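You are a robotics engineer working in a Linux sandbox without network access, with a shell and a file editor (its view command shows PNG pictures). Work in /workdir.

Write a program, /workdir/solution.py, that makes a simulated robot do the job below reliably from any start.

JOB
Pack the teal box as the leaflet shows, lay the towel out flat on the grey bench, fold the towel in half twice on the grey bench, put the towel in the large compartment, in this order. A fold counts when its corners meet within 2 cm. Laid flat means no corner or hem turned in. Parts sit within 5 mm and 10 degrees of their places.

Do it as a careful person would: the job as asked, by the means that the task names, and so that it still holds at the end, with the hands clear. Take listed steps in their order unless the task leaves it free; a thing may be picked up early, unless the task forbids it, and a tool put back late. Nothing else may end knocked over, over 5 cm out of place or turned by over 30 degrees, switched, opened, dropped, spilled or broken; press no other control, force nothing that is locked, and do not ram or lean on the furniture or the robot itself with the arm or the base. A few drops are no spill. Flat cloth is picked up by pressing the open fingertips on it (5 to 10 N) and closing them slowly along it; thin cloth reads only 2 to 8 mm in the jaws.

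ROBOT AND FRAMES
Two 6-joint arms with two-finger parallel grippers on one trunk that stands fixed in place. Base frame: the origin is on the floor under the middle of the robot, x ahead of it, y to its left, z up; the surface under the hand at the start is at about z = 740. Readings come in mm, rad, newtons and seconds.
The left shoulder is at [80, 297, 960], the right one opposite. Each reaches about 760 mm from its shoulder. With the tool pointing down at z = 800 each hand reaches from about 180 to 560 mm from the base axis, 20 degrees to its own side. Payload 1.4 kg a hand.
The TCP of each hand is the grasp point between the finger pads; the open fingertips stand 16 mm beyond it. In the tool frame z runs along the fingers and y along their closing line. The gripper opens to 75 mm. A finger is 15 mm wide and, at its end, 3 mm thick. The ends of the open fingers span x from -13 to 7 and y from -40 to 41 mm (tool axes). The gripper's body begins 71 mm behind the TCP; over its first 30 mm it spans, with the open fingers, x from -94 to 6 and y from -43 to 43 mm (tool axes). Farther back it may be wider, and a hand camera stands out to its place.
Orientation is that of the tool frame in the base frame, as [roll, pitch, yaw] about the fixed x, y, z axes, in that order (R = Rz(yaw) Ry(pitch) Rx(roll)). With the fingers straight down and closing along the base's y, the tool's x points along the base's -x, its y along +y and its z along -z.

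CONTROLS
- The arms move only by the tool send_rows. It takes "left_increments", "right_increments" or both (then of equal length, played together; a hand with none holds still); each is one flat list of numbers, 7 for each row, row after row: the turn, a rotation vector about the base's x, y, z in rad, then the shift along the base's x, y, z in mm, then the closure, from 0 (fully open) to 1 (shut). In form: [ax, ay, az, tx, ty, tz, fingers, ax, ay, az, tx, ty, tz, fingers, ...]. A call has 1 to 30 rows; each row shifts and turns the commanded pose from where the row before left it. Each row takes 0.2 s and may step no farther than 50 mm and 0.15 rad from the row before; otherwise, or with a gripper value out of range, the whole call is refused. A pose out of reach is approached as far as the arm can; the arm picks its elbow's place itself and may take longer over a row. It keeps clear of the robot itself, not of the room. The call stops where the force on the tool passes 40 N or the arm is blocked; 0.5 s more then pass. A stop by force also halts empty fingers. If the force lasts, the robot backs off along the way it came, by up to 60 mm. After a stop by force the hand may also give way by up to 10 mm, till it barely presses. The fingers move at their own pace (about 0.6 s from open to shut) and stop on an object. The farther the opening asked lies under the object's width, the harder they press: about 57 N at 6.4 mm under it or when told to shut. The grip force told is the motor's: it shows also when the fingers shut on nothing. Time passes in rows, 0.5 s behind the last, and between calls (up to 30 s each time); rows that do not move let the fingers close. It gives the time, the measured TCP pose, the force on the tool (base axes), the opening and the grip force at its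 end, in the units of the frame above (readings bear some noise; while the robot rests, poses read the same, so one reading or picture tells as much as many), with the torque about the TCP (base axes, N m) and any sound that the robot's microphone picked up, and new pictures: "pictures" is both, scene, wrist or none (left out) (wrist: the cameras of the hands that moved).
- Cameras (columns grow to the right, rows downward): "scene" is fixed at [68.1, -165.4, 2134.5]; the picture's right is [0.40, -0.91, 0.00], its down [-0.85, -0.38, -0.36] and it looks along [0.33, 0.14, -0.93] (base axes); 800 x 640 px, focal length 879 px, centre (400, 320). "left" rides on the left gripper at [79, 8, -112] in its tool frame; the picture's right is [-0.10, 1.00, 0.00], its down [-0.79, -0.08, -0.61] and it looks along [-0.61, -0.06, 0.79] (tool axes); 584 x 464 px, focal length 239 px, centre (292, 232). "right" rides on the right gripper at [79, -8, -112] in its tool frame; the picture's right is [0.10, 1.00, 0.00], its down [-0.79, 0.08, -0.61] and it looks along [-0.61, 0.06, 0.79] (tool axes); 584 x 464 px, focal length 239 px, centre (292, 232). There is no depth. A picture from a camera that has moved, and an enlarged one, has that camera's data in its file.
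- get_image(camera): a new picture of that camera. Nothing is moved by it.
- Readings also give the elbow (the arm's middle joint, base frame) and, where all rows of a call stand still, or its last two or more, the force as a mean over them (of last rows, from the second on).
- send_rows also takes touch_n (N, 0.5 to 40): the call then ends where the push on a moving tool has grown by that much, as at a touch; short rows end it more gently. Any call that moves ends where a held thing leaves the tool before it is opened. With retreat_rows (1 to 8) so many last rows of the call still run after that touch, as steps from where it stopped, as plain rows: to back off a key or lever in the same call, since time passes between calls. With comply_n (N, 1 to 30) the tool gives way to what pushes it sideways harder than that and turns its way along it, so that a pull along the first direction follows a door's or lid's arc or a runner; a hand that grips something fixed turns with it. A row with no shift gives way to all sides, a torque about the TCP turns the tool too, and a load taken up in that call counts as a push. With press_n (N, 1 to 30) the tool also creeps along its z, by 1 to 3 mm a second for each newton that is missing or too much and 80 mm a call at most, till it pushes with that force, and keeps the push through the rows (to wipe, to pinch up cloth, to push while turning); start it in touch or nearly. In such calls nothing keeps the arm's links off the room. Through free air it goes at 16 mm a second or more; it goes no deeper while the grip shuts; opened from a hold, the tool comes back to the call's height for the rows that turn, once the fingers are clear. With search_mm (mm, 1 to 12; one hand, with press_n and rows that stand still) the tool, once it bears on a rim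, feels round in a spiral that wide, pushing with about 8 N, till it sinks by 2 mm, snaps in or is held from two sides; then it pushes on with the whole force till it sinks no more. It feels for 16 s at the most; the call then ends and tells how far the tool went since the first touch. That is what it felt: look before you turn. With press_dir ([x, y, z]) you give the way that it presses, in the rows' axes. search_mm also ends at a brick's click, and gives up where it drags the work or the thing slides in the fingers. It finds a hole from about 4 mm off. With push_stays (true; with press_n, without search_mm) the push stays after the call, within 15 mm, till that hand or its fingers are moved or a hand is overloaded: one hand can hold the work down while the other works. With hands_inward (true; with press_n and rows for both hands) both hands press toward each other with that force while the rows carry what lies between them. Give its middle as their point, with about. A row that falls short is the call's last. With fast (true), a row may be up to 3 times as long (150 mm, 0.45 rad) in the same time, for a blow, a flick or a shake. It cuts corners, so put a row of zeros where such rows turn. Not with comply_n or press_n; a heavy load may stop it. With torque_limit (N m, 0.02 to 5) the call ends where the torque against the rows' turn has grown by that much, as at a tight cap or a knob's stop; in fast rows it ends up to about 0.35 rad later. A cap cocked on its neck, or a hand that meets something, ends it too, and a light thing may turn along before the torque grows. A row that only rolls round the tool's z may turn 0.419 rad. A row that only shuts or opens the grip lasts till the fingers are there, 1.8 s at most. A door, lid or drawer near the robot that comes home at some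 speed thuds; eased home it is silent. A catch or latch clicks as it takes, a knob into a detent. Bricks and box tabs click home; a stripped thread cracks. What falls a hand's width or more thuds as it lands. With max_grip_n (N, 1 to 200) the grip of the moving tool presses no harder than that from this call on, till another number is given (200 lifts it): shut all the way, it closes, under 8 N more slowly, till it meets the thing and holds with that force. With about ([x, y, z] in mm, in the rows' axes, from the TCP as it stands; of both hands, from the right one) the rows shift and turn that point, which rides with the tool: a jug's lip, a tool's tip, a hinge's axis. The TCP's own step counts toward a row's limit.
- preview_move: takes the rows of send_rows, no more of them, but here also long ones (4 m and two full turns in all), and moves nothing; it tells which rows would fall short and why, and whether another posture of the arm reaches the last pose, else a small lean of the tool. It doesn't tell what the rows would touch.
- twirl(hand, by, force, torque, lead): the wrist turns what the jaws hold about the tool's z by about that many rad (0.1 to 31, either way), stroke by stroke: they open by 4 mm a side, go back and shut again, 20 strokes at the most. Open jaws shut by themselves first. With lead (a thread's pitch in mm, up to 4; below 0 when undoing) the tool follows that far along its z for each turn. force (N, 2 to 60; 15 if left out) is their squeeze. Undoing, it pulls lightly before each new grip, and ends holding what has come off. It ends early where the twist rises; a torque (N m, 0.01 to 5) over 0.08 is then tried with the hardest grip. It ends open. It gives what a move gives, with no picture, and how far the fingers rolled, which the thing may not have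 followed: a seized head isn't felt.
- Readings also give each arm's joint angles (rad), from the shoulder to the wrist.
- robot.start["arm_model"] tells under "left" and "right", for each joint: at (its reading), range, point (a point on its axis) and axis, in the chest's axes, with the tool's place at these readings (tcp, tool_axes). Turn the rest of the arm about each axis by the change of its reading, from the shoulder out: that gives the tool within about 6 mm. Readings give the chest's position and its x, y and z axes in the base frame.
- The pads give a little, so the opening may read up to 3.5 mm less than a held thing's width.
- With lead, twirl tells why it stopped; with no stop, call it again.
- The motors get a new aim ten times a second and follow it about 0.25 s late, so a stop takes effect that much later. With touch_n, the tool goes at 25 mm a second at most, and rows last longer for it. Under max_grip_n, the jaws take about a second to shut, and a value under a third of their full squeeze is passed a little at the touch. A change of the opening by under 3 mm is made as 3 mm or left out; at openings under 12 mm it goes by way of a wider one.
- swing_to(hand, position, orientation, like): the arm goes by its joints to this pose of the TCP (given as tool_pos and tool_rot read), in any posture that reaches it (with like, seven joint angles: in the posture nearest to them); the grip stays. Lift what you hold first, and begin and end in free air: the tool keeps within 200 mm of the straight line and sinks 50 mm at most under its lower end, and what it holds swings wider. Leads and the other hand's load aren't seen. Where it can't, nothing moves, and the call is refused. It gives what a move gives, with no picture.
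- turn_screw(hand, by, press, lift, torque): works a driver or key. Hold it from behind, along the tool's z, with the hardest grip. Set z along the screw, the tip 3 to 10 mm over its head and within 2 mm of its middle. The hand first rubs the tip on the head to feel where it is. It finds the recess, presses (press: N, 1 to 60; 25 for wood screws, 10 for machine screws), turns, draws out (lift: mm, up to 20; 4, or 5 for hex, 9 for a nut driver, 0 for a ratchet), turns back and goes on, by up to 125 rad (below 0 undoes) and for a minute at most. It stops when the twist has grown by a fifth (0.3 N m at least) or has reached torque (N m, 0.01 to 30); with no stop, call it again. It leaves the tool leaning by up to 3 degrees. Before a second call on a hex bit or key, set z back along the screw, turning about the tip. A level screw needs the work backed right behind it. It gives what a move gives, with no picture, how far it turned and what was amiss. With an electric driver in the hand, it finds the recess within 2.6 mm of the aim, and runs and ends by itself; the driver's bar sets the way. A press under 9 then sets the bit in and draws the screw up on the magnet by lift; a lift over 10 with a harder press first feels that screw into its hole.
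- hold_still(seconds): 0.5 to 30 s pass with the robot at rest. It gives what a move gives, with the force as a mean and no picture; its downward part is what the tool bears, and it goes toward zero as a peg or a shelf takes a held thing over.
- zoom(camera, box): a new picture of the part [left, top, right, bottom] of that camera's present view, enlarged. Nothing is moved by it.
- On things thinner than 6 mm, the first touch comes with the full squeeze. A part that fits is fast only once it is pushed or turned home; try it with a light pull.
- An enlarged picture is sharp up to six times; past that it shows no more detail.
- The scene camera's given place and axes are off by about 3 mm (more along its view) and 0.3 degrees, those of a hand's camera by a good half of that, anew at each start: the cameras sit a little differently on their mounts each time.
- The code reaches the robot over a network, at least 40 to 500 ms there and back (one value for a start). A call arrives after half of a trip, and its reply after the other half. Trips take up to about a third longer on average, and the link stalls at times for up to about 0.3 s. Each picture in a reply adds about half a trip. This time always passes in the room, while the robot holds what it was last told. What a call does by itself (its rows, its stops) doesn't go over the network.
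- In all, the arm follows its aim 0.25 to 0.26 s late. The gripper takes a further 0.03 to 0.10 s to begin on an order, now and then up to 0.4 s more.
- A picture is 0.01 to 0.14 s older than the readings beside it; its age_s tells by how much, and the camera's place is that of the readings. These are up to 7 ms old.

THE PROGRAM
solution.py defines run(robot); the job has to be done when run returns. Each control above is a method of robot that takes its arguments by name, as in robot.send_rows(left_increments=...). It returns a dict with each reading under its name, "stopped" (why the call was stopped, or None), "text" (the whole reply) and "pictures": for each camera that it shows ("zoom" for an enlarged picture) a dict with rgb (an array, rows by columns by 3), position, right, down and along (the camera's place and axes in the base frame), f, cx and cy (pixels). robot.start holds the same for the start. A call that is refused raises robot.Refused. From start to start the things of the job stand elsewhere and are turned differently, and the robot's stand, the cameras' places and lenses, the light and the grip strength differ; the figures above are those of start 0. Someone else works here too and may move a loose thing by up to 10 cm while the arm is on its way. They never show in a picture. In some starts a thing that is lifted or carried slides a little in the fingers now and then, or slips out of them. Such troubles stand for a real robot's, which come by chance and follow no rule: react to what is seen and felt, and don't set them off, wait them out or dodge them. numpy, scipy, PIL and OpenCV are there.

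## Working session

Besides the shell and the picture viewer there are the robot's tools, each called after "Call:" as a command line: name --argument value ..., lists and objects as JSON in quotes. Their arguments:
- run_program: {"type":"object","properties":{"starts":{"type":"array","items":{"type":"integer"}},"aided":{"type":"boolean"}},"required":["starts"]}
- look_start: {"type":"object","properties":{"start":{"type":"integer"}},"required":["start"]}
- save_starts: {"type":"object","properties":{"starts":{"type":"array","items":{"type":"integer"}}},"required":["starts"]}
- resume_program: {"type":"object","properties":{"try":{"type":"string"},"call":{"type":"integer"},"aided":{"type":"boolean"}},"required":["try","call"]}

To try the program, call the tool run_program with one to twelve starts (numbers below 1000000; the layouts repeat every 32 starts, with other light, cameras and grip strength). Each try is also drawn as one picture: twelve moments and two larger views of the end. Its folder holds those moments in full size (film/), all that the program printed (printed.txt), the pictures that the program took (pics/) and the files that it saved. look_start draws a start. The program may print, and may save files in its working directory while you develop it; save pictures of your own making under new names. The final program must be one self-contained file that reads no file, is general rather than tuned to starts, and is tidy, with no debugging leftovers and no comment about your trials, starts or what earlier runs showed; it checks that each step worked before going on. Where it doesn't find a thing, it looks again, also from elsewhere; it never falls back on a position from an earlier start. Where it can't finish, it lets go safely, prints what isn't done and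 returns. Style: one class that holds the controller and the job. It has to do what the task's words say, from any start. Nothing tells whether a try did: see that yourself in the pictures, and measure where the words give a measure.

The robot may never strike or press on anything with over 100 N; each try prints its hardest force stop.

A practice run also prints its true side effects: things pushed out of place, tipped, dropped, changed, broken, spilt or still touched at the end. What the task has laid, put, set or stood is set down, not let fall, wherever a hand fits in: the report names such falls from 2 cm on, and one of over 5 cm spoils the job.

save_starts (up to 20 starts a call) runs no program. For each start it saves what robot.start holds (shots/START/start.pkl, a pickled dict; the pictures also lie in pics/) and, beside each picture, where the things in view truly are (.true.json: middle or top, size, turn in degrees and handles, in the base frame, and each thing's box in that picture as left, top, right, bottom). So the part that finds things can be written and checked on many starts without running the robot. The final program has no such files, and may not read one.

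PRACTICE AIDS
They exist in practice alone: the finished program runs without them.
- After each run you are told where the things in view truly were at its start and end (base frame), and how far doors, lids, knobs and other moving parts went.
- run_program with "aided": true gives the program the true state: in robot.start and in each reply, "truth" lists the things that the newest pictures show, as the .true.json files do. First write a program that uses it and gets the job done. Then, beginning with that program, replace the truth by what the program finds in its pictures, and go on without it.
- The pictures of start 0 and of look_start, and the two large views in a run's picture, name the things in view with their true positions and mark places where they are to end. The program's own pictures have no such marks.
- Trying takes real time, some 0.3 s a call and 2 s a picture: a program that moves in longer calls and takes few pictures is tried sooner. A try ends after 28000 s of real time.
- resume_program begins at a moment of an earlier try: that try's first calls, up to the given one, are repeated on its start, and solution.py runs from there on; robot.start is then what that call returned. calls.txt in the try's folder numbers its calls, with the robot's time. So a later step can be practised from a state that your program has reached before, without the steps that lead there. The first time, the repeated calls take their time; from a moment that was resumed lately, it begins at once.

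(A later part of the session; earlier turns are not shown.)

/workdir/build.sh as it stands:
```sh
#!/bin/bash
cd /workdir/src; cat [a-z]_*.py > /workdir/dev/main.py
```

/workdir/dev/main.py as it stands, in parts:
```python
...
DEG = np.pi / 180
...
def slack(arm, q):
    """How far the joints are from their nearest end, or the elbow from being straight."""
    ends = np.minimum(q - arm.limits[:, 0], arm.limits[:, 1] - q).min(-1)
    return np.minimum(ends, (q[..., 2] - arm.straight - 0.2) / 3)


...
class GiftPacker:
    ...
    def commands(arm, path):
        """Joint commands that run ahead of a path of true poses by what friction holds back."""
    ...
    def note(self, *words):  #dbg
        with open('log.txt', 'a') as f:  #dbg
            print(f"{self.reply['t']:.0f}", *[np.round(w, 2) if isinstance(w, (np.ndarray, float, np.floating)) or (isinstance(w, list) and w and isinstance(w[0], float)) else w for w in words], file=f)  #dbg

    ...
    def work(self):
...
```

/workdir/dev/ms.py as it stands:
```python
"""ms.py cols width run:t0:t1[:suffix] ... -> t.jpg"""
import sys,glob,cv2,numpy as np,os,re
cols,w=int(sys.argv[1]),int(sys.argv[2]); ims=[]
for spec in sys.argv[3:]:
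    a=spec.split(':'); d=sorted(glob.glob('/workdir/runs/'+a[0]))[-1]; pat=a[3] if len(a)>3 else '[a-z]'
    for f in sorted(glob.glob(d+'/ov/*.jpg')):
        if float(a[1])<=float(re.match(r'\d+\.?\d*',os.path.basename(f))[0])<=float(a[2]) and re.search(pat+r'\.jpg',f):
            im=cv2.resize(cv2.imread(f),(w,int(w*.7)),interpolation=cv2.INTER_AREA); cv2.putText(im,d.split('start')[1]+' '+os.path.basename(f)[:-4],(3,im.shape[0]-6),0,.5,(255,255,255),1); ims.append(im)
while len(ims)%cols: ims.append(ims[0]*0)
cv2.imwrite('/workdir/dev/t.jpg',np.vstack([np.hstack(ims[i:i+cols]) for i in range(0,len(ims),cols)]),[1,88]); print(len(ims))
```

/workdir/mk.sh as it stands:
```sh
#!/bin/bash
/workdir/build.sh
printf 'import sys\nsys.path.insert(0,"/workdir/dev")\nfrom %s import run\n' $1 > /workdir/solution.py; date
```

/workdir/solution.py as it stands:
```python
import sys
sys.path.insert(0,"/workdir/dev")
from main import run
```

```bash
cd /workdir; sed -n '115,275p' runs/045_start10/log.txt | cut -c1-170 | grep -v -E " track (red|green|blue|orange|cream|pink|purple)| find (red|green|blue|orange|cream|pink|purple)| hold | slid" | head -120; grep -c . runs/045_start10/log.txt; python - <<'E'
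import re,glob,numpy as np
for d in sorted(glob.glob('/workdir/runs/045*')+glob.glob('/workdir/runs/036*')):
    e=[(int(l.split()[0]),np.linalg.norm([float(x) for x in re.findall(r'-?\d+\.?\d*',l.split('approach')[1])])) for l in open(d+'/log.txt') if ' approach ' in l]
    v=np.array([x[1] for x in e]); print(d[-11:],len(v),np.percentile(v,[50,90,100]).round(1),[(t,round(x)) for t,x in e if x>12][:14])
E
```

```text
196 stage (26, -1.5, 1) [ 1.3  3.  -5.9] [ 3.1  1.1 -0.3]
197 stage (25, -1.5, 0.7) [ 0.1 -0.7 -0.3] [-3.9 -0.6 -0.4]
199 stage (23, -1, 0.35) [1.7 0.  3. ] [-4.2 -2.   0.5]
200 stage (17, -0.5) [ 3.   0.2 12.1] [-3.8 -1.5  2.7]
202 stage (9,) [ 6.4  0.5 19.2] [-3.  -0.7  4.8]
202 not in [-0.  -0.1  0.   0.7 -0.2 59.1]
205 look left [-0.3 -0.2 -0.1 -0.2 -1.1 -1.4] {'box': (141, 0.99), 'green': (79, 1.0), 'pink': (67, 0.82), 'purple': (18, 1.0)}
207 approach [ 4.2 -0.5  0.5]
210 approach [-0.7  0.5  1.3]
211 stage (27, 3, 1) [-0.6 -1.5 -2.7] [-0.6  0.5  0.7]
213 stage (26, -1.5, 1) [ 0.5  1.4 -6.2] [ 2.7  0.9 -1.2]
214 stage (25, -1.5, 0.7) [1.3 1.6 2.3] [-4.1 -0.6 -0.6]
216 stage (23, -1, 0.35) [ 0.1 -0.8 -0.5] [-3.1 -0.6  0.6]
217 stage (17, -0.5) [0.6 0.3 1. ] [-3.9 -1.3  0.2]
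219 stage (9,) [ 4.3 -0.4  5.4] [-1.6 -1.5  1.4]
219 not in [ 0.  -0.   0.   2.3  1.4 58.7]
222 SETBACK the inlay does not go into its place
225 look left [-0.7 -0.1 -0.3  1.9 -2.1 -0.9] {'box': (52, 0.08), 'green': (116, 0.05), 'blue': (120, 0.0)}
229 look left [ 0.3  0.1  0.2 -0.2  2.8  0.8] {'box': (38, 0.63), 'green': (115, 0.08), 'blue': (116, 0.97)}
243 track box 468 0.94 [438.  377.2 740. ] [ 0.9 -1.1 -0. ]
243 track inlay 336 0.23 [545.1 376.1 754. ] [ 5.6 -1.1  0. ]
243 track inlay 419 0.67 [601.5 108.7 750.6] [ 2.1 -1.8 -0. ]
243 find inlay 0.81
243 track inlay 419 1.0 [600.8 108.5 750. ] [-1.7 -1.5  0. ]
243 plan inlay 2 0.63 [('left', 90, 0, [540.0, 377.0, 754.0], 0)]
243 preview every row is in reach
251 look left [ 0.1 -0.1  0.2 -0.6 -0.3  1.1] {'box': (28, 0.82), 'inlay': (390, 1.0), 'blue': (15, 0.87)}
253 approach [-18.   11.1  12.3]
257 approach [-4.5 -0.6 13.4]
261 approach [-3.5 -1.1  5.8]
265 approach [-4.5  2.6 -2.3]
265 look left [ 0.  -0.   0.1 -0.5 -0.6 -0. ] {'box': (31, 0.77), 'inlay': (372, 1.0), 'green': (11, 1.0), 'blue': (38, 0.71)}
267 approach [-36.5  13.6 -12.3]
273 approach [-44.4   6.7 -11.5]
279 approach [-8.9  5.4  7.6]
285 approach [12.8 -1.1  6.3]
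288 grip 17.9 20.3
288 look left [-0.  -0.1  0.1  0.3 -0.1  1.8] {'box': (40, 0.78), 'green': (63, 0.95), 'blue': (109, 0.94), 'pink': (17, 0.97)}
296 look left [-0.1 -0.2  0.  -0.3 -0.3  1.2] {'box': (121, 0.58)}
299 look left [-0.3  0.   0.   0.6 -0.1  0.2] {'box': (123, 0.66)}
302 look left [ 0.   0.  -0.  -0.7 -0.2  0.3] {'box': (123, 0.72)}
305 look left [-0.2  0.1  0.   0.2 -0.1 -0.1] {'box': (119, 0.66)}
310 approach [-21.5  -2.8  19.5]
314 approach [-11.7  -6.1  10.8]
318 approach [-11.1  -1.5  -2.4]
322 approach [3.9 0.8 4.8]
324 stage (27, 3, 1) [-1.1 -0.9  4.7] [ 0.8 -0.4 -0.7]
326 stage (26, -1.5, 1) [ 4.8 -3.4  6. ] [ 2.3  0.4 -0.7]
329 stage (25, -1.5, 0.7) [-2.8 -1.8  1.7] [ 0.3 -0.5 -1.7]
332 stage (23, -1, 0.35) [-2.8 -3.5  3.8] [-0.5  0.2  0.4]
334 stage (17, -0.5) [-4.5 -4.  10.7] [-0.9 -0.6  0. ]
336 stage (9,) [ 7.4  0.6 20.1] [ 0.2 -1.5  1.2]
336 not in [ 0.1 -0.2 -0.  15.2 -1.5 42.2]
338 look left [ 0.2  0.2 -0.4 -1.5  0.2  0.5] {'box': (122, 0.37)}
338 SETBACK the box is not where it was
344 look left [ 0.1 -0.1  0.   0.9  0.2  1.2] {'box': (29, 0.34), 'green': (15, 0.93), 'blue': (57, 0.86)}
348 look left [ 0.   0.  -0.1 -0.2 -0.6  2.7] {'box': (16, 0.5), 'green': (46, 0.97), 'blue': (91, 0.92)}
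361 track box 468 0.46 [435.5 371.3 740. ] [ 0.6 -8.9  0. ]
361 find box 0.41
361 track box 468 0.97 [471.1 373.8 740. ] [-2.9 -3.2 -0. ]
361 track inlay 335 0.24 [577.9 381.6 754. ] [5.5 0.4 0. ]
361 track inlay 419 0.49 [625.1 109.9 751.5] [ 0.3 -0.7 -0. ]
361 find inlay 0.92
361 track inlay 419 1.0 [624.4 109.6 750. ] [-0.6 -0.4  0. ]
361 plan inlay 2 0.76 [('left', 90, 0, [572.0, 381.0, 754.0], 4)]
361 preview every row is in reach
369 look left [ 0.   0.   0.2 -0.9  0.3 -0.2] {'box': (24, 0.83), 'inlay': (391, 1.0)}
371 approach [-16.5   9.5  13.2]
375 approach [-6.3  0.9 18.1]
380 approach [ 1.9 -2.3  9.3]
384 approach [ 0.5 -1.8  3.8]
384 look left [ 0.1  0.2  0.  -1.7  0.2  0.5] {'box': (40, 0.75), 'inlay': (347, 1.0), 'blue': (2, 0.5)}
386 approach [-0.8  2.2  7.2]
389 approach [-7.6  2.8  6.3]
393 approach [-12.2   2.5   7. ]
397 approach [-3.9  1.1  5. ]
399 grip 17.6 19.5
399 look left [ 0.  -0.   0.  -0.1  0.1  0. ] {'box': (9, 0.89)}
406 look left [-0.  -0.3  0.   0.2 -0.   1.2] {'box': (110, 0.94)}
409 look left [-0.1 -0.1  0.  -0.5 -0.2  0.6] {'box': (111, 0.81)}
411 look left [-0.1 -0.1  0.  -0.5 -0.1  0.6] {'box': (112, 0.96)}
413 look left [-0.1 -0.1 -0.  -0.2 -0.3  0.5] {'box': (114, 0.98)}
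417 approach [-24.1  -7.8   7.7]
421 approach [-7.3  2.6 14.6]
425 approach [-4.6  6.2 -0.5]
428 approach [-4.2 -5.8  2.3]
431 stage (27, 3, 1) [ 6.1 -1.3 16.5] [0.9 0.2 0.4]
434 stage (26, -1.5, 1) [4.6 1.9 9.3] [ 1.8  0.8 -1.2]
436 stage (25, -1.5, 0.7) [-3.2  2.   7. ] [ 0.3 -1.6 -0.1]
438 stage (23, -1, 0.35) [ -9.6  -7.  -12.8] [-1.8  0.1  1.1]
441 stage (17, -0.5) [-4.8 -3.   5.6] [-1.  -1.5 -0.2]
443 stage (9,) [5.  1.2 4.8] [-1.6 -0.9  4.3]
444 stage 0 [38.6  2.   8.9] [-5.6  0.1  9.3]
444 look left [-0.5 -0.3 -0.  -3.4 -0.5  1.3] {'box': (129, 0.66)}
444 not in [ 0.  -0.4 -0.  17.7  4.2 14.8]
449 look left [-0.1  0.1 -0.1 -2.2 -0.6 -0.1] {'box': (104, 0.95)}
453 look left [-0.1 -0.  -0.  -0.6 -0.   0.6] {'box': (107, 0.9)}
455 look left [ 0.  -0.1  0.  -0.  -0.   0.2] {'box': (109, 0.98)}
458 look left [-0.  -0.  -0.   0.  -0.1  0.2] {'box': (111, 0.98)}
462 approach [-13.7  -3.3  20.7]
466 approach [-2.4  3.7 14.3]
469 approach [-3.2 -3.2  4.3]
473 approach [-1.2  3.  -0.9]
475 stage (27, 3, 1) [-0.8  1.6 -4.9] [-2.6 -1.7  0.3]
478 stage (26, -1.5, 1) [ 6.4  1.1 -4.1] [ 1.9  0.4 -1.7]
480 stage (25, -1.5, 0.7) [ 1.2 -3.4 -3.6] [-2.6 -1.5  1.3]
483 stage (23, -1, 0.35) [ 1.7 -2.2 -1.1] [-3.2 -1.4 -0.4]
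485 stage (17, -0.5) [ 0.8  0.8 -2. ] [-2.8 -1.7  0.6]
487 stage (9,) [3.1 2.7 3.9] [-2.6 -0.6  1.1]
488 stage 0 [17.2  2.  -0.9] [-6.6 -1.8  7.5]
488 look left [-0.2 -0.1 -0.  -1.  -0.1  1.6] {'box': (205, 0.83)}
494 look left [-0.1  0.6 -0.  -1.3 -0.2  0.1] {'box': (228, 0.81), 'inlay': (246, 0.46)}
494 seat inlay [ 0.9 -0.1 -2.8] 2.52
1179
/036_start1 47 [2.8 7.3 9.5] []
036_start13 144 [ 2.7  5.6 10.1] []
036_start16 112 [ 3.5  7.9 15.7] [(232, 16)]
/036_start2 74 [ 2.7  6.  13.4] [(223, 13)]
036_start27 124 [2.9 5.1 9.3] []
036_start30 184 [2.3 4.5 6.9] []
036_start31 130 [2.3 5.  8.1] []
/036_start9 140 [2.6 5.2 8.6] []
/045_start1 89 [ 3.   7.2 10.9] []
045_start10 147 [ 5.7 24.4 46.4] [(253, 24), (257, 14), (267, 41), (273, 46), (279, 13), (285, 14), (310, 29), (314, 17), (371, 23), (375, 19), (393, 14), (417, 26), (421, 17), (462, 25)]
045_start11 86 [2.8 4.8 6.5] []
045_start21 60 [2.4 4.9 6.7] []
/045_start3 111 [ 3.   5.7 21.9] [(944, 13), (946, 22)]
045_start30 62 [2.1 4.2 6.6] []
/045_start4 98 [ 3.2  6.  11.3] []
/045_start5 75 [2.  4.8 6. ] []
/045_start6 91 [ 2.3  4.9 19.8] [(949, 15), (952, 20)]
/045_start7 87 [2.7 4.7 7.5] []
/045_start8 92 [2.7 5.1 9. ] []
/045_start9 67 [3.2 5.6 7.6] []
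```

```bash
cd /workdir; python dev/ms.py 3 640 '045_start10:200:300:\d'; sed -n '/^2[0-9] /q;p' /dev/null; awk '$2>=215 && $2<=275' runs/045_start10/calls.txt | tr '\n' ';'; grep -n "def give" -A8 src/b_geom.py; grep -n "def inverse" -A40 src/b_geom.py
```

```text
9
102 215.6 s send_rows;103 217.2 s send_rows;104 218.8 s send_rows;105 221.6 s send_rows;106 225.2 s send_rows;107 225.4 s get_image;108 229.0 s send_rows;109 229.3 s get_image;110 232.7 s send_rows;111 234.3 s send_rows;112 236.9 s send_rows;113 242.8 s send_rows;114 243.2 s zoom;115 244.8 s preview_move;116 250.6 s send_rows;117 250.8 s get_image;118 252.7 s send_rows;119 254.7 s send_rows;120 256.7 s send_rows;121 258.9 s send_rows;122 260.6 s send_rows;123 262.6 s send_rows;124 264.6 s send_rows;125 264.8 s get_image;126 267.3 s send_rows;127 269.9 s send_rows;128 273.0 s send_rows;170:def give(lead):
171-    """How far a motor's reading runs ahead of its joint when the command leads by this much."""
172-    return JOINT_GIVE * np.clip(lead, -GIVE_RANGE, GIVE_RANGE)
173-
174-
175-def within_limits(arm, q):
176-    return np.clip(q, arm.limits[:, 0] + 0.01, arm.limits[:, 1] - 0.01)
177-
178-
141:def inverse(arm, tools):
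142-    """Joint angles for one tool pose or an array of them; a straight elbow where out of reach."""
143-    x, z = tools[..., :3, 0], tools[..., :3, 2]
144-    wrist = tools[..., :3, 3] - tools[..., :3, :3] @ arm.reach - arm.base
145-    yaw = np.arctan2(wrist[..., 1], wrist[..., 0])
146-    out = np.stack([np.cos(yaw), np.sin(yaw), 0 * yaw], -1)
147-    swing = np.arcsin(np.clip(np.cross(out, z)[..., 2], -1, 1))
148-    pitch = np.arctan2((z * out).sum(-1), z[..., 2]) % (2 * np.pi)
149-    offset, upper, lower, link = arm.lengths
150-    ahead = np.hypot(wrist[..., 0], wrist[..., 1]) - offset - link * np.sin(pitch)
151-    above = wrist[..., 2] - link * np.cos(pitch)
152-    cosine = (ahead ** 2 + above ** 2 - upper ** 2 - lower ** 2) / (2 * upper * lower)
153-    bend = np.arccos(np.clip(cosine, -1, 1))
154-    shoulder = (np.arctan2(ahead, above)
155-                - np.arctan2(lower * np.sin(bend), upper + lower * np.cos(bend)))
156-    elbow = bend + arm.straight
157-    x0 = out * np.cos(pitch)[..., None] - UP * np.sin(pitch)[..., None]
158-    roll = np.arctan2((np.cross(x0, x) * z).sum(-1), (x0 * x).sum(-1))
159-    return np.stack([arm.side * yaw, shoulder, elbow, pitch - shoulder - elbow,
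160-                     np.pi / 2 - arm.side * swing, arm.side * roll], -1)
161-
162-
163-def joints_for(arm, tools):
164-    """Joint readings at which the tool truly has these poses."""
165-    tools = np.array(tools)
166-    tools[..., :3, 3] -= arm.errors[6:9]
167-    return inverse(arm, tools) - arm.errors[:6]
168-
169-
170-def give(lead):
171-    """How far a motor's reading runs ahead of its joint when the command leads by this much."""
172-    return JOINT_GIVE * np.clip(lead, -GIVE_RANGE, GIVE_RANGE)
173-
174-
175-def within_limits(arm, q):
176-    return np.clip(q, arm.limits[:, 0] + 0.01, arm.limits[:, 1] - 0.01)
177-
178-
179-def slack(arm, q):
180-    """How far the joints are from their nearest end, or the elbow from being straight."""
181-    ends = np.minimum(q - arm.limits[:, 0], arm.limits[:, 1] - q).min(-1)
```

View /workdir/dev/t.jpg

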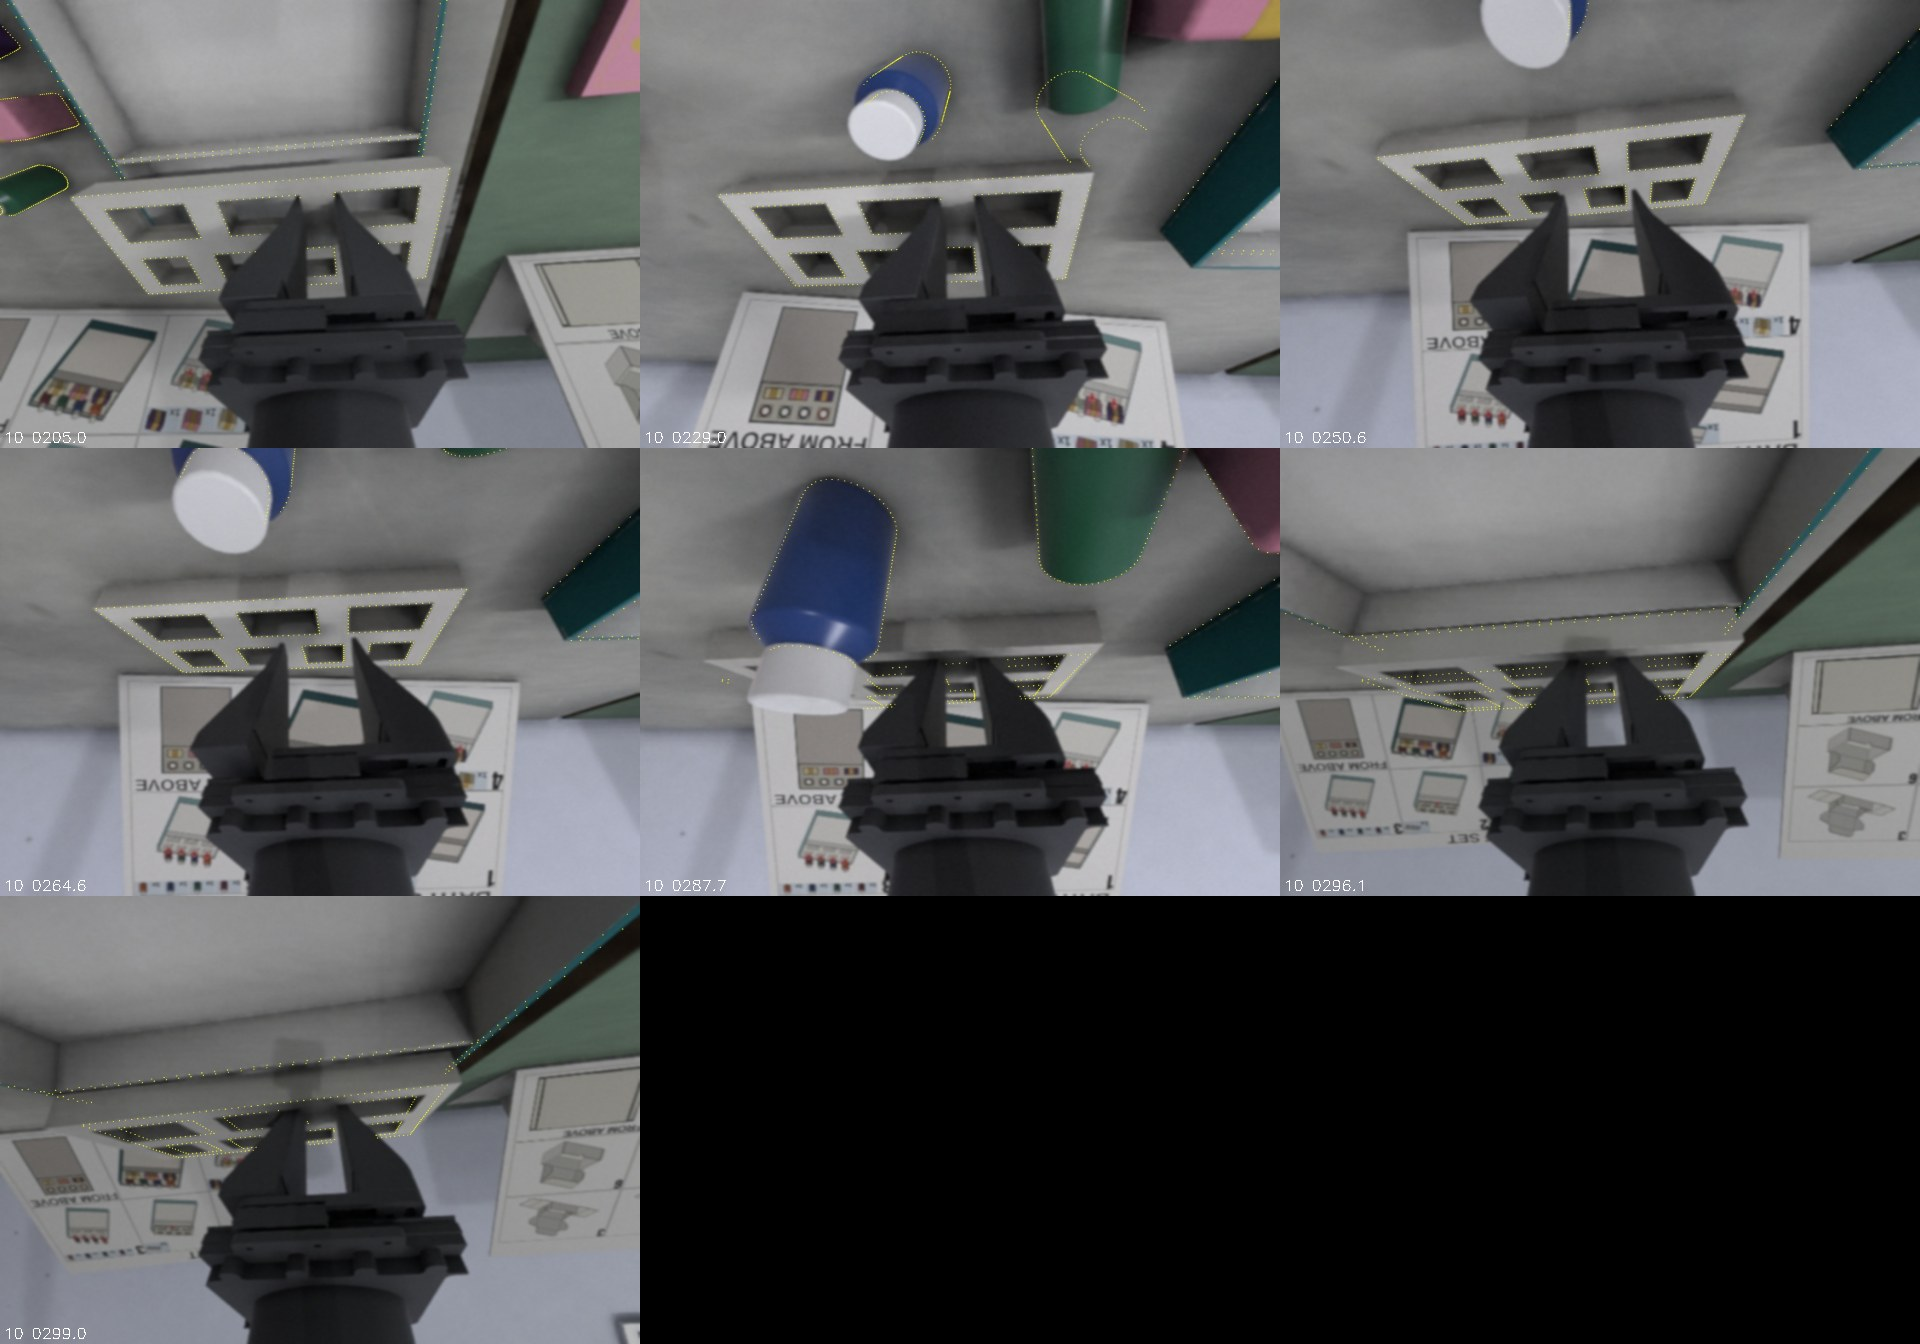

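```bash
cd /workdir; cat > dev/xlog.py <<'E'
from main import *
import main
np.set_printoptions(precision=1, suppress=True, linewidth=200)
class Stop(BaseException): pass
class G(GiftPacker):
    def drive(s, commands, rest=0, **o):
        super().drive(commands, rest, **o)
        a=s.arms['left']
        s.note('lead',(a.command-a.q)/DEG,'q',a.q/DEG,'lag',a.lag/DEG,'slack',min(slack(a,c) for c in commands.get('left',[a.q]))/DEG,[k for k in s.reply if not k.startswith(('left','right','chest'))], s.reply['text'][:150].replace('\n',' '))
        if s.reply['t']>275: raise Stop
def run(robot):
    try: G(robot).work()
    except Stop: pass
E
./mk.sh xlog
```

```text
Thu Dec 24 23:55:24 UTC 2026
```

Call:
run_program --starts '[10]' --aided true

```text
start 10: the program ran to its end; ended at 276 s after 139 calls; force stops 0; side effects: bath bottle is still touched; bath bottle does not stay where it was left; picture: runs/046_start10/film.png
truly, at the start (base frame, mm): foam inlay middle [608.0, 109.0, 750.0], turned -85.0 degrees; orange lotion bottle middle [286.0, 119.0, 772.0], turned 96.0 degrees; blue lotion bottle middle [499.0, 126.0, 772.0], turned 149.0 degrees; green lotion bottle middle [507.0, 190.0, 772.0], turned -75.0 degrees; red lotion bottle middle [379.0, 154.0, 772.0], turned 104.0 degrees; purple wrapped soap middle [397.0, 223.0, 762.0], turned 15.0 degrees; pink wrapped soap middle [454.0, 223.0, 762.0], turned -89.0 degrees; cream wrapped soap middle [283.0, 234.0, 762.0], turned -105.0 degrees; towel middle [439.0, -82.0, 763.0], its own corners [[418.0, -7.0, 746.0], [476.0, -69.0, 742.0], [474.0, -3.0, 743.0], [334.0, -175.0, 743.0]], 24% lying open; grey bench top [595.0, -230.0, 740.0], turned -90.0 degrees; large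 compartment top [392.0, 380.0, 744.0], turned -90.0 degrees; teal box middle [440.0, 380.0, 758.0], turned -90.0 degrees
truly, at the end (base frame, mm): foam inlay middle [540.0, 378.0, 754.0], turned -91.0 degrees; orange lotion bottle middle [286.0, 119.0, 772.0], turned 96.0 degrees; blue lotion bottle middle [563.0, 401.0, 802.0], turned 164.0 degrees; green lotion bottle middle [562.0, 353.0, 776.0], turned -43.0 degrees; red lotion bottle middle [560.0, 306.0, 776.0], turned 90.0 degrees; purple wrapped soap middle [397.0, 223.0, 762.0], turned 15.0 degrees; pink wrapped soap middle [454.0, 223.0, 762.0], turned -89.0 degrees; cream wrapped soap middle [283.0, 234.0, 762.0], turned -105.0 degrees; towel middle [439.0, -82.0, 763.0], its own corners [[418.0, -7.0, 746.0], [476.0, -69.0, 742.0], [474.0, -3.0, 743.0], [334.0, -175.0, 743.0]], 24% lying open; grey bench top [595.0, -230.0, 740.0], turned -90.0 degrees; large compartment top [391.0, 379.0, 744.0], turned -90.0 degrees; teal box middle [439.0, 379.0, 758.0], turned -90.0 degrees; pink sample box middle [445.0, 605.0, 748.0], turned 0.0 degrees; gift box leaflet middle [799.0, 127.0, 873.0], turned -97.0 degrees; yellow t-shirt middle [497.0, -440.0, 762.0], its own corners (two of the hem, then the upper outer ends) [[446.0, -463.0, 743.0], [501.0, -434.0, 742.0], [529.0, -502.0, 741.0], [453.0, -325.0, 741.0]], the middle of its top edge [542.0, -405.0, 742.0], 22% lying open; folded yellow t-shirt middle [440.0, -845.0, 771.0], turned -89.0 degrees
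truly, parts that move: white mailer right inner wall turns from 90 (shut) to 0 (open) degrees: 0 at the start, 0 to 0 on the way, 0 at the end; white mailer right wall top turns from 90 (shut) to 0 (open) degrees: 0 at the start, 0 to 0 on the way, 0 at the end; white mailer right outer wall turns from 90 (shut) to 0 (open) degrees: -0 at the start, -0 to -0 on the way, -0 at the end; white mailer right back ear turns from 90 (shut) to 0 (open) degrees: 0 at the start, 0 to 0 on the way, 0 at the end; white mailer front wall turns from 90 (shut) to 0 (open) degrees: 0 at the start, 0 to 0 on the way, 0 at the end; white mailer right front ear turns from 90 (shut) to 0 (open) degrees: -0 at the start, -0 to -0 on the way, -0 at the end; white mailer right lid wing turns from 90 (shut) to 0 (open) degrees: 0 at the start, 0 to 0 on the way, 0 at the end
```

```bash
cd /workdir; awk '$1>=104' runs/046_start10/log.txt | grep -E "lead|SETB|not in|approach|halt" | cut -c1-260 | awk 'NR<8 || $1>205'
```

```text
104 lead [-0.3  0.6  1.3 -1.4  0.6  0.6] q [17.8 55.9 55.  46.4 94.2 22.1] lag [0.3 1.2 1.  1.  0.8 0.8] slack 6.21 ['stopped', 'text', 't', 'truth', 'pictures'] t: 104.5 left_tool_pos: [576.8, 129.4, 838.2] left_tool_rot: [-3.053, 0.393, -3.035] left_ft_force
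108 lead [-0.4  1.   1.8 -1.9 -0.7  0.5] q [17.1 58.7 58.3 39.6 93.7 22.1] lag [0.3 1.2 1.  1.1 0.8 0.8] slack 10.59 ['stopped', 'text', 't', 'truth', 'pictures'] t: 107.6 left_tool_pos: [583.3, 132.5, 801.9] left_tool_rot: [-3.039, 0.401, -3.021] left_ft_forc
108 approach [-0.4  1.6 -4.8]
110 lead [-0.4  1.5  1.1 -1.4 -0.6  0.6] q [16.8 60.7 61.2 34.7 93.6 22.1] lag [0.3 1.2 1.  1.1 0.8 0.8] slack 11.75 ['stopped', 'text', 't', 'truth', 'pictures'] t: 110.4 left_tool_pos: [583.1, 135.3, 773.6] left_tool_rot: [-3.037, 0.401, -3.016] left_ft_forc
110 approach [ 0.2  0.  -3.9]
113 lead [-0.2  1.4  0.7 -0.9 -0.3  0.6] q [16.7 60.8 61.6 34.2 93.3 22.1] lag [0.3 1.2 1.  1.1 0.8 0.8] slack 12.36 ['stopped', 'text', 't', 'truth', 'pictures'] t: 112.9 left_tool_pos: [582.5, 136.0, 770.8] left_tool_rot: [-3.033, 0.398, -3.014] left_ft_forc
116 lead [-0.2 -2.4 -0.7  0.8 -0.4  0.5] q [16.7 57.3 54.  46.6 93.4 22.1] lag [0.3 1.2 1.  1.1 0.8 0.8] slack 9.36 ['stopped', 'text', 't', 'truth', 'pictures'] t: 116.0 left_tool_pos: [580.0, 137.2, 830.5] left_tool_rot: [-3.044, 0.377, -3.017] left_ft_force
206 lead [-0.2  1.2  1.3 -1.5 -0.5 -0.6] q [12.6 44.5 79.2 41.5 85.4 -2.9] lag [0.3 1.2 1.  1.3 0.8 0.8] slack 16.93 ['stopped', 'text', 't', 'truth', 'pictures'] t: 206.5 left_tool_pos: [507.4, 188.1, 819.2] left_tool_rot: [-3.074, 0.262, 2.869] left_ft_force
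206 approach [-0.7  0.5 -2.3]
209 lead [ 0.2  1.4  1.  -1.3  0.7 -0.5] q [12.9 46.7 81.9 36.4 85.7 -3.2] lag [0.3 1.2 1.  1.3 0.8 0.8] slack 18.58 ['stopped', 'text', 't', 'truth', 'pictures'] t: 209.2 left_tool_pos: [506.8, 187.6, 791.8] left_tool_rot: [-3.082, 0.265, 2.859] left_ft_force
209 approach [-0.   0.1 -1.7]
211 lead [ 0.2  1.4  0.9 -1.1  0.7 -0.4] q [12.9 46.7 82.  36.2 85.8 -3.3] lag [0.3 1.2 1.  1.3 0.8 0.8] slack 19.22 ['stopped', 'text', 't', 'truth', 'pictures'] t: 211.3 left_tool_pos: [507.1, 188.0, 791.3] left_tool_rot: [-3.084, 0.267, 2.857] left_ft_force
214 lead [ 0.3 -2.5 -0.   0.2  0.7 -0.3] q [12.8 42.6 73.7 50.  85.8 -3.4] lag [0.3 1.3 1.  1.2 0.8 0.8] slack 16.13 ['stopped', 'text', 't', 'truth', 'pictures'] t: 214.3 left_tool_pos: [505.7, 188.5, 856.3] left_tool_rot: [-3.082, 0.244, 2.857] left_ft_force
218 lead [ 0.3 -2.3  1.6 -1.9  0.6  1. ] q [-8.7 55.7 49.1 61.8 88.   8.1] lag [0.3 1.4 1.  1.3 0.8 0.8] slack 5.96 ['stopped', 'text', 't', 'truth', 'pictures'] t: 217.5 left_tool_pos: [559.8, 363.9, 861.0] left_tool_rot: [-3.074, 0.228, -2.845] left_ft_force
220 lead [ 0.3  1.2  0.7 -1.   0.7  0.6] q [-7.9 56.  54.2 55.6 88.1  8.5] lag [0.3 1.4 1.  1.2 0.8 0.8] slack 8.94 ['stopped', 'text', 't', 'truth', 'pictures'] t: 219.8 left_tool_pos: [562.8, 357.3, 835.6] left_tool_rot: [-3.072, 0.239, -2.851] left_ft_force
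222 lead [ 0.4  1.4  1.1 -1.3  0.9 -0.7] q [-7.9 56.6 55.8 52.8 88.1  8.1] lag [0.3 1.4 1.  1.2 0.8 0.8] slack 10.13 ['stopped', 'text', 't', 'truth', 'pictures'] t: 221.9 left_tool_pos: [565.4, 358.3, 824.3] left_tool_rot: [-3.071, 0.25, -2.857] left_ft_force
222 approach [-1.7 -0.  -3. ]
223 lead [ 0.4 -1.7 -1.1  1.1  0.8 -0.3] q [-7.9 56.3 55.5 54.5 88.4  7.7] lag [0.3 1.4 1.  1.2 0.8 0.8] slack 9.72 ['stopped', 'text', 't', 'truth', 'pictures'] t: 223.0 left_tool_pos: [560.8, 358.4, 827.8] left_tool_rot: [-3.081, 0.234, -2.867] left_ft_force
224 lead [ 0.5 -2.1  1.  -1.3  0.9  0.8] q [-7.9 56.7 56.9 52.2 88.3  8.1] lag [0.3 1.4 1.  1.2 0.8 0.8] slack 10.64 ['stopped', 'text', 't', 'truth', 'pictures'] t: 224.3 left_tool_pos: [562.6, 358.5, 818.7] left_tool_rot: [-3.077, 0.242, -2.859] left_ft_forc
224 approach [ 2.4 -0.6  4.3]
226 lead [ 0.5 -1.9 -1.3  1.4  0.9  0.8] q [-7.8 56.1 54.4 55.  88.4  8.1] lag [0.3 1.4 1.  1.2 0.8 0.8] slack 9.29 ['stopped', 'text', 't', 'truth', 'pictures'] t: 225.7 left_tool_pos: [564.1, 358.3, 834.2] left_tool_rot: [-3.077, 0.246, -2.859] left_ft_force
227 lead [ 0.7  1.2  0.9 -0.9  0.9  0.8] q [-7.9 56.8 55.8 52.7 88.3  8.1] lag [0.3 1.4 1.  1.2 0.8 0.8] slack 10.28 ['stopped', 'text', 't', 'truth', 'pictures'] t: 227.1 left_tool_pos: [565.9, 358.9, 822.8] left_tool_rot: [-3.075, 0.251, -2.857] left_ft_forc
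227 approach [-2.2 -1.  -1.4]
228 lead [ 0.5 -1.8 -0.2  0.6  0.8  0.7] q [-7.5 56.4 54.3 55.3 88.4  8.2] lag [0.3 1.4 1.  1.2 0.8 0.8] slack 9.63 ['stopped', 'text', 't', 'truth', 'pictures'] t: 228.3 left_tool_pos: [563.0, 355.7, 832.5] left_tool_rot: [-3.079, 0.238, -2.862] left_ft_force
230 lead [-0.1 -2.3  1.  -1.2  0.9  0.7] q [-8.1 56.8 56.6 52.4 88.3  8.2] lag [0.3 1.4 1.  1.2 0.8 0.8] slack 10.42 ['stopped', 'text', 't', 'truth', 'pictures'] t: 229.8 left_tool_pos: [562.6, 360.1, 819.1] left_tool_rot: [-3.077, 0.241, -2.854] left_ft_forc
230 approach [ 2.3 -0.6  4. ]
231 lead [ 0.3  1.   0.9 -1.   0.8  0.7] q [-7.8 57.5 57.2 51.  88.5  8.2] lag [0.3 1.4 1.  1.2 0.8 0.8] slack 10.88 ['stopped', 'text', 't', 'truth', 'pictures'] t: 231.1 left_tool_pos: [563.9, 357.8, 810.4] left_tool_rot: [-3.079, 0.242, -2.859] left_ft_forc
233 lead [ 0.3  1.   1.7 -1.8 -0.7  0.7] q [-7.8 58.1 58.2 49.1 88.   8.2] lag [0.3 1.4 1.  1.2 0.8 0.8] slack 11.11 ['stopped', 'text', 't', 'truth', 'pictures'] t: 232.9 left_tool_pos: [565.4, 356.7, 801.2] left_tool_rot: [-3.07, 0.246, -2.859] left_ft_force
235 lead [ 0.3  1.2  1.3 -1.6 -0.5  0.7] q [-7.7 58.  58.5 48.9 87.8  8.2] lag [0.3 1.4 1.  1.2 0.8 0.8] slack 11.54 ['stopped', 'text', 't', 'truth', 'pictures'] t: 235.1 left_tool_pos: [565.1, 355.8, 801.0] left_tool_rot: [-3.067, 0.246, -2.859] left_ft_forc
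238 lead [ 0.3 -2.  -0.2  0.3 -0.4  0.6] q [-7.7 56.3 46.  63.9 87.7  8.2] lag [0.3 1.4 0.9 1.2 0.8 0.8] slack 6.85 ['stopped', 'text', 't', 'truth', 'pictures'] t: 237.7 left_tool_pos: [563.7, 355.1, 869.4] left_tool_rot: [-3.067, 0.232, -2.859] left_ft_force
243 lead [ 0.  -1.8  1.7 -1.3 -0.6 -0.3] q [-80.1   7.4  99.5  58.2  85.5  -3.8] lag [0.2 1.4 1.  1.2 0.8 0.8] slack 4.64 ['stopped', 'text', 't', 'truth', 'pictures'] t: 242.8 left_tool_pos: [125.8, 618.4, 965.1] left_tool_rot: [-3.081, 0.265, -1.812] left_ft
249 lead [ 0.2  1.7  0.  -0.8  0.9  0.9] q [21.2 38.8 79.6 42.3 88.2  7.4] lag [0.2 1.4 0.9 1.1 0.8 0.8] slack 16.07 ['stopped', 'text', 't', 'truth', 'pictures'] t: 249.3 left_tool_pos: [492.2, 120.8, 860.9] left_tool_rot: [-3.065, 0.33, 2.909] left_ft_force:
253 lead [-0.1  1.7  0.4 -1.2  0.9 -0.6] q [20.8 42.  84.1 34.4 88.2  6.8] lag [0.2 1.4 0.9 1.1 0.8 0.8] slack 18.61 ['stopped', 'text', 't', 'truth', 'pictures'] t: 252.6 left_tool_pos: [494.6, 123.3, 819.6] left_tool_rot: [-3.068, 0.335, 2.904] left_ft_force
253 approach [ 1.9 -1.1 -0.9]
255 lead [ 0.2  1.3  0.5 -1.4 -0.5 -0.4] q [21.  45.  85.9 29.8 87.5  6.6] lag [0.2 1.4 0.9 1.2 0.8 0.8] slack 20.03 ['stopped', 'text', 't', 'truth', 'pictures'] t: 255.1 left_tool_pos: [493.2, 120.4, 790.3] left_tool_rot: [-3.058, 0.328, 2.897] left_ft_force
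255 approach [ 3.5 -1.2  2.1]
256 lead [ 0.2 -1.6 -1.8  1.4  0.8 -0.4] q [21.1 44.  84.6 32.2 87.8  6.7] lag [0.2 1.4 0.9 1.2 0.8 0.8] slack 19.19 ['stopped', 'text', 't', 'truth', 'pictures'] t: 256.5 left_tool_pos: [494.0, 120.2, 802.5] left_tool_rot: [-3.063, 0.327, 2.896] left_ft_force
258 lead [ 0.2  1.5 -0.6 -1.9  0.9 -0.3] q [21.  45.  83.4 30.9 88.   6.6] lag [0.2 1.4 0.9 1.2 0.8 0.8] slack 19.19 ['stopped', 'text', 't', 'truth', 'pictures'] t: 257.9 left_tool_pos: [504.0, 117.4, 801.5] left_tool_rot: [-3.063, 0.355, 2.897] left_ft_force
258 approach [-6.7  2.4 -8.6]
259 lead [ 0.2 -2.3  1.1 -1.   0.8  0.9] q [21.1 44.3 85.5 30.  88.1  6.7] lag [0.2 1.4 0.9 1.2 0.8 0.8] slack 20.07 ['stopped', 'text', 't', 'truth', 'pictures'] t: 259.0 left_tool_pos: [497.7, 119.8, 798.0] left_tool_rot: [-3.065, 0.347, 2.899] left_ft_force
260 lead [ 0.2  1.7  0.6 -1.3  0.8  0.9] q [21.1 44.5 87.  28.7 88.   7.1] lag [0.2 1.4 0.9 1.2 0.8 0.8] slack 20.63 ['stopped', 'text', 't', 'truth', 'pictures'] t: 260.4 left_tool_pos: [493.0, 120.8, 790.4] left_tool_rot: [-3.063, 0.339, 2.904] left_ft_force
260 approach [ 3.9 -0.9  1.9]
262 lead [-0.2 -1.6 -0.9  1.1  0.8  0.6] q [20.8 44.1 84.8 31.5 88.1  7.3] lag [0.2 1.4 0.9 1.2 0.8 0.8] slack 19.53 ['stopped', 'text', 't', 'truth', 'pictures'] t: 261.6 left_tool_pos: [496.7, 121.7, 801.8] left_tool_rot: [-3.063, 0.335, 2.913] left_ft_force
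263 lead [-0.2  1.1  1.2 -1.5  0.8 -0.8] q [20.9 45.4 85.4 29.4 88.1  6.8] lag [0.2 1.4 0.9 1.2 0.8 0.8] slack 20.29 ['stopped', 'text', 't', 'truth', 'pictures'] t: 262.9 left_tool_pos: [498.2, 121.4, 790.4] left_tool_rot: [-3.066, 0.34, 2.904] left_ft_force:
263 approach [-0.8 -0.2  2.1]
265 lead [-0.2  1.1  0.9 -1.1  0.7 -0.5] q [20.9 45.4 85.6 29.1 88.2  6.5] lag [0.2 1.4 0.9 1.2 0.8 0.8] slack 20.44 ['stopped', 'text', 't', 'truth', 'pictures'] t: 265.1 left_tool_pos: [498.3, 122.0, 789.4] left_tool_rot: [-3.069, 0.342, 2.899] left_ft_force
268 lead [-0.1 -2.  -1.   0.8  0.7 -0.4] q [20.8 40.2 78.8 42.2 88.2  6.5] lag [0.2 1.5 0.9 1.1 0.8 0.8] slack 17.52 ['stopped', 'text', 't', 'truth', 'pictures'] t: 268.1 left_tool_pos: [495.5, 123.5, 854.2] left_tool_rot: [-3.072, 0.323, 2.897] left_ft_force
272 lead [ 0.4  0.8  0.9 -1.6 -0.5 -0.2] q [-13.9  51.9  57.3  52.9  82.8 -12.4] lag [0.2 1.5 0.9 1.2 0.8 0.8] slack 8.48 ['stopped', 'text', 't', 'truth', 'pictures'] t: 271.7 left_tool_pos: [559.7, 411.8, 857.7] left_tool_rot: [-3.089, 0.333, -3.127] left_ft
274 lead [ 0.5  1.4  0.8 -1.2  0.8  0.7] q [-13.3  52.4  61.   47.5  83.5 -12. ] lag [0.2 1.5 0.9 1.2 0.8 0.8] slack 11.42 ['stopped', 'text', 't', 'truth', 'pictures'] t: 273.8 left_tool_pos: [564.0, 409.1, 838.0] left_tool_rot: [-3.103, 0.349, -3.131] left_f
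276 lead [ 0.4  1.2  1.4 -1.5  0.6  0.6] q [-13.   53.8  62.7  44.5  83.9 -11.9] lag [0.2 1.5 0.9 1.2 0.8 0.8] slack 12.41 ['stopped', 'text', 't', 'truth', 'pictures'] t: 276.2 left_tool_pos: [565.6, 407.6, 819.0] left_tool_rot: [-3.109, 0.347, -3.135] left_f
```

```bash
cd /workdir && ls && ls src dev && wc -l src/* && cat mk.sh build.sh
```

```text
build.sh
dev
lg.sh
mk.sh
pics
runs
shots
solution.py
src
start0
two.sh
dev:
__pycache__
base.py
cal1.py
cal2.py
cal24.pkl
cal3.py
cal4.pkl
cal4.txt
cal6.pkl
cal6.txt
cal7.pkl
cal7.txt
dry.py
e1.py
e2.py
e3.py
e4.py
e5.py
e6.py
e7.py
ed.py
fe.py
main.py
mont.py
ms.py
o0.jpg
o1.jpg
o13.jpg
o21.jpg
o30.jpg
o8.jpg
om.py
ovm.py
plot.py
reach.py
sheet.py
sheet0.jpg
sheet12.jpg
sheet16.jpg
sheet20.jpg
sheet24.jpg
sheet28.jpg
sheet4.jpg
sheet8.jpg
st.py
t.jpg
t.png
t030.jpg
t031.jpg
t2.jpg
taps.py
tp1.py
tp2.py
tp3.py
tv1.py
tv2.py
tv3.py
tw1.py
u.py
vis0.py
x1.py
x10.py
x11.py
x2.py
x3.py
x4.py
x5.py
x6.py
x7.py
x8.py
x9.py
xb.py
xlog.py
xr.py
xr.txt

src:
a_head.py
b_geom.py
c_vis.py
d_cloth.py
d_plan.py
e_ctl.py
f_see.py
g_pack.py
h_towel.py
z_run.py
    66 src/a_head.py
   304 src/b_geom.py
   315 src/c_vis.py
    76 src/d_cloth.py
   115 src/d_plan.py
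   205 src/e_ctl.py
   268 src/f_see.py
   231 src/g_pack.py
   465 src/h_towel.py
     8 src/z_run.py
  2053 total
#!/bin/bash
/workdir/build.sh
printf 'import sys\nsys.path.insert(0,"/workdir/dev")\nfrom %s import run\n' $1 > /workdir/solution.py; date
#!/bin/bash
cd /workdir/src; cat [a-z]_*.py > /workdir/dev/main.py
```

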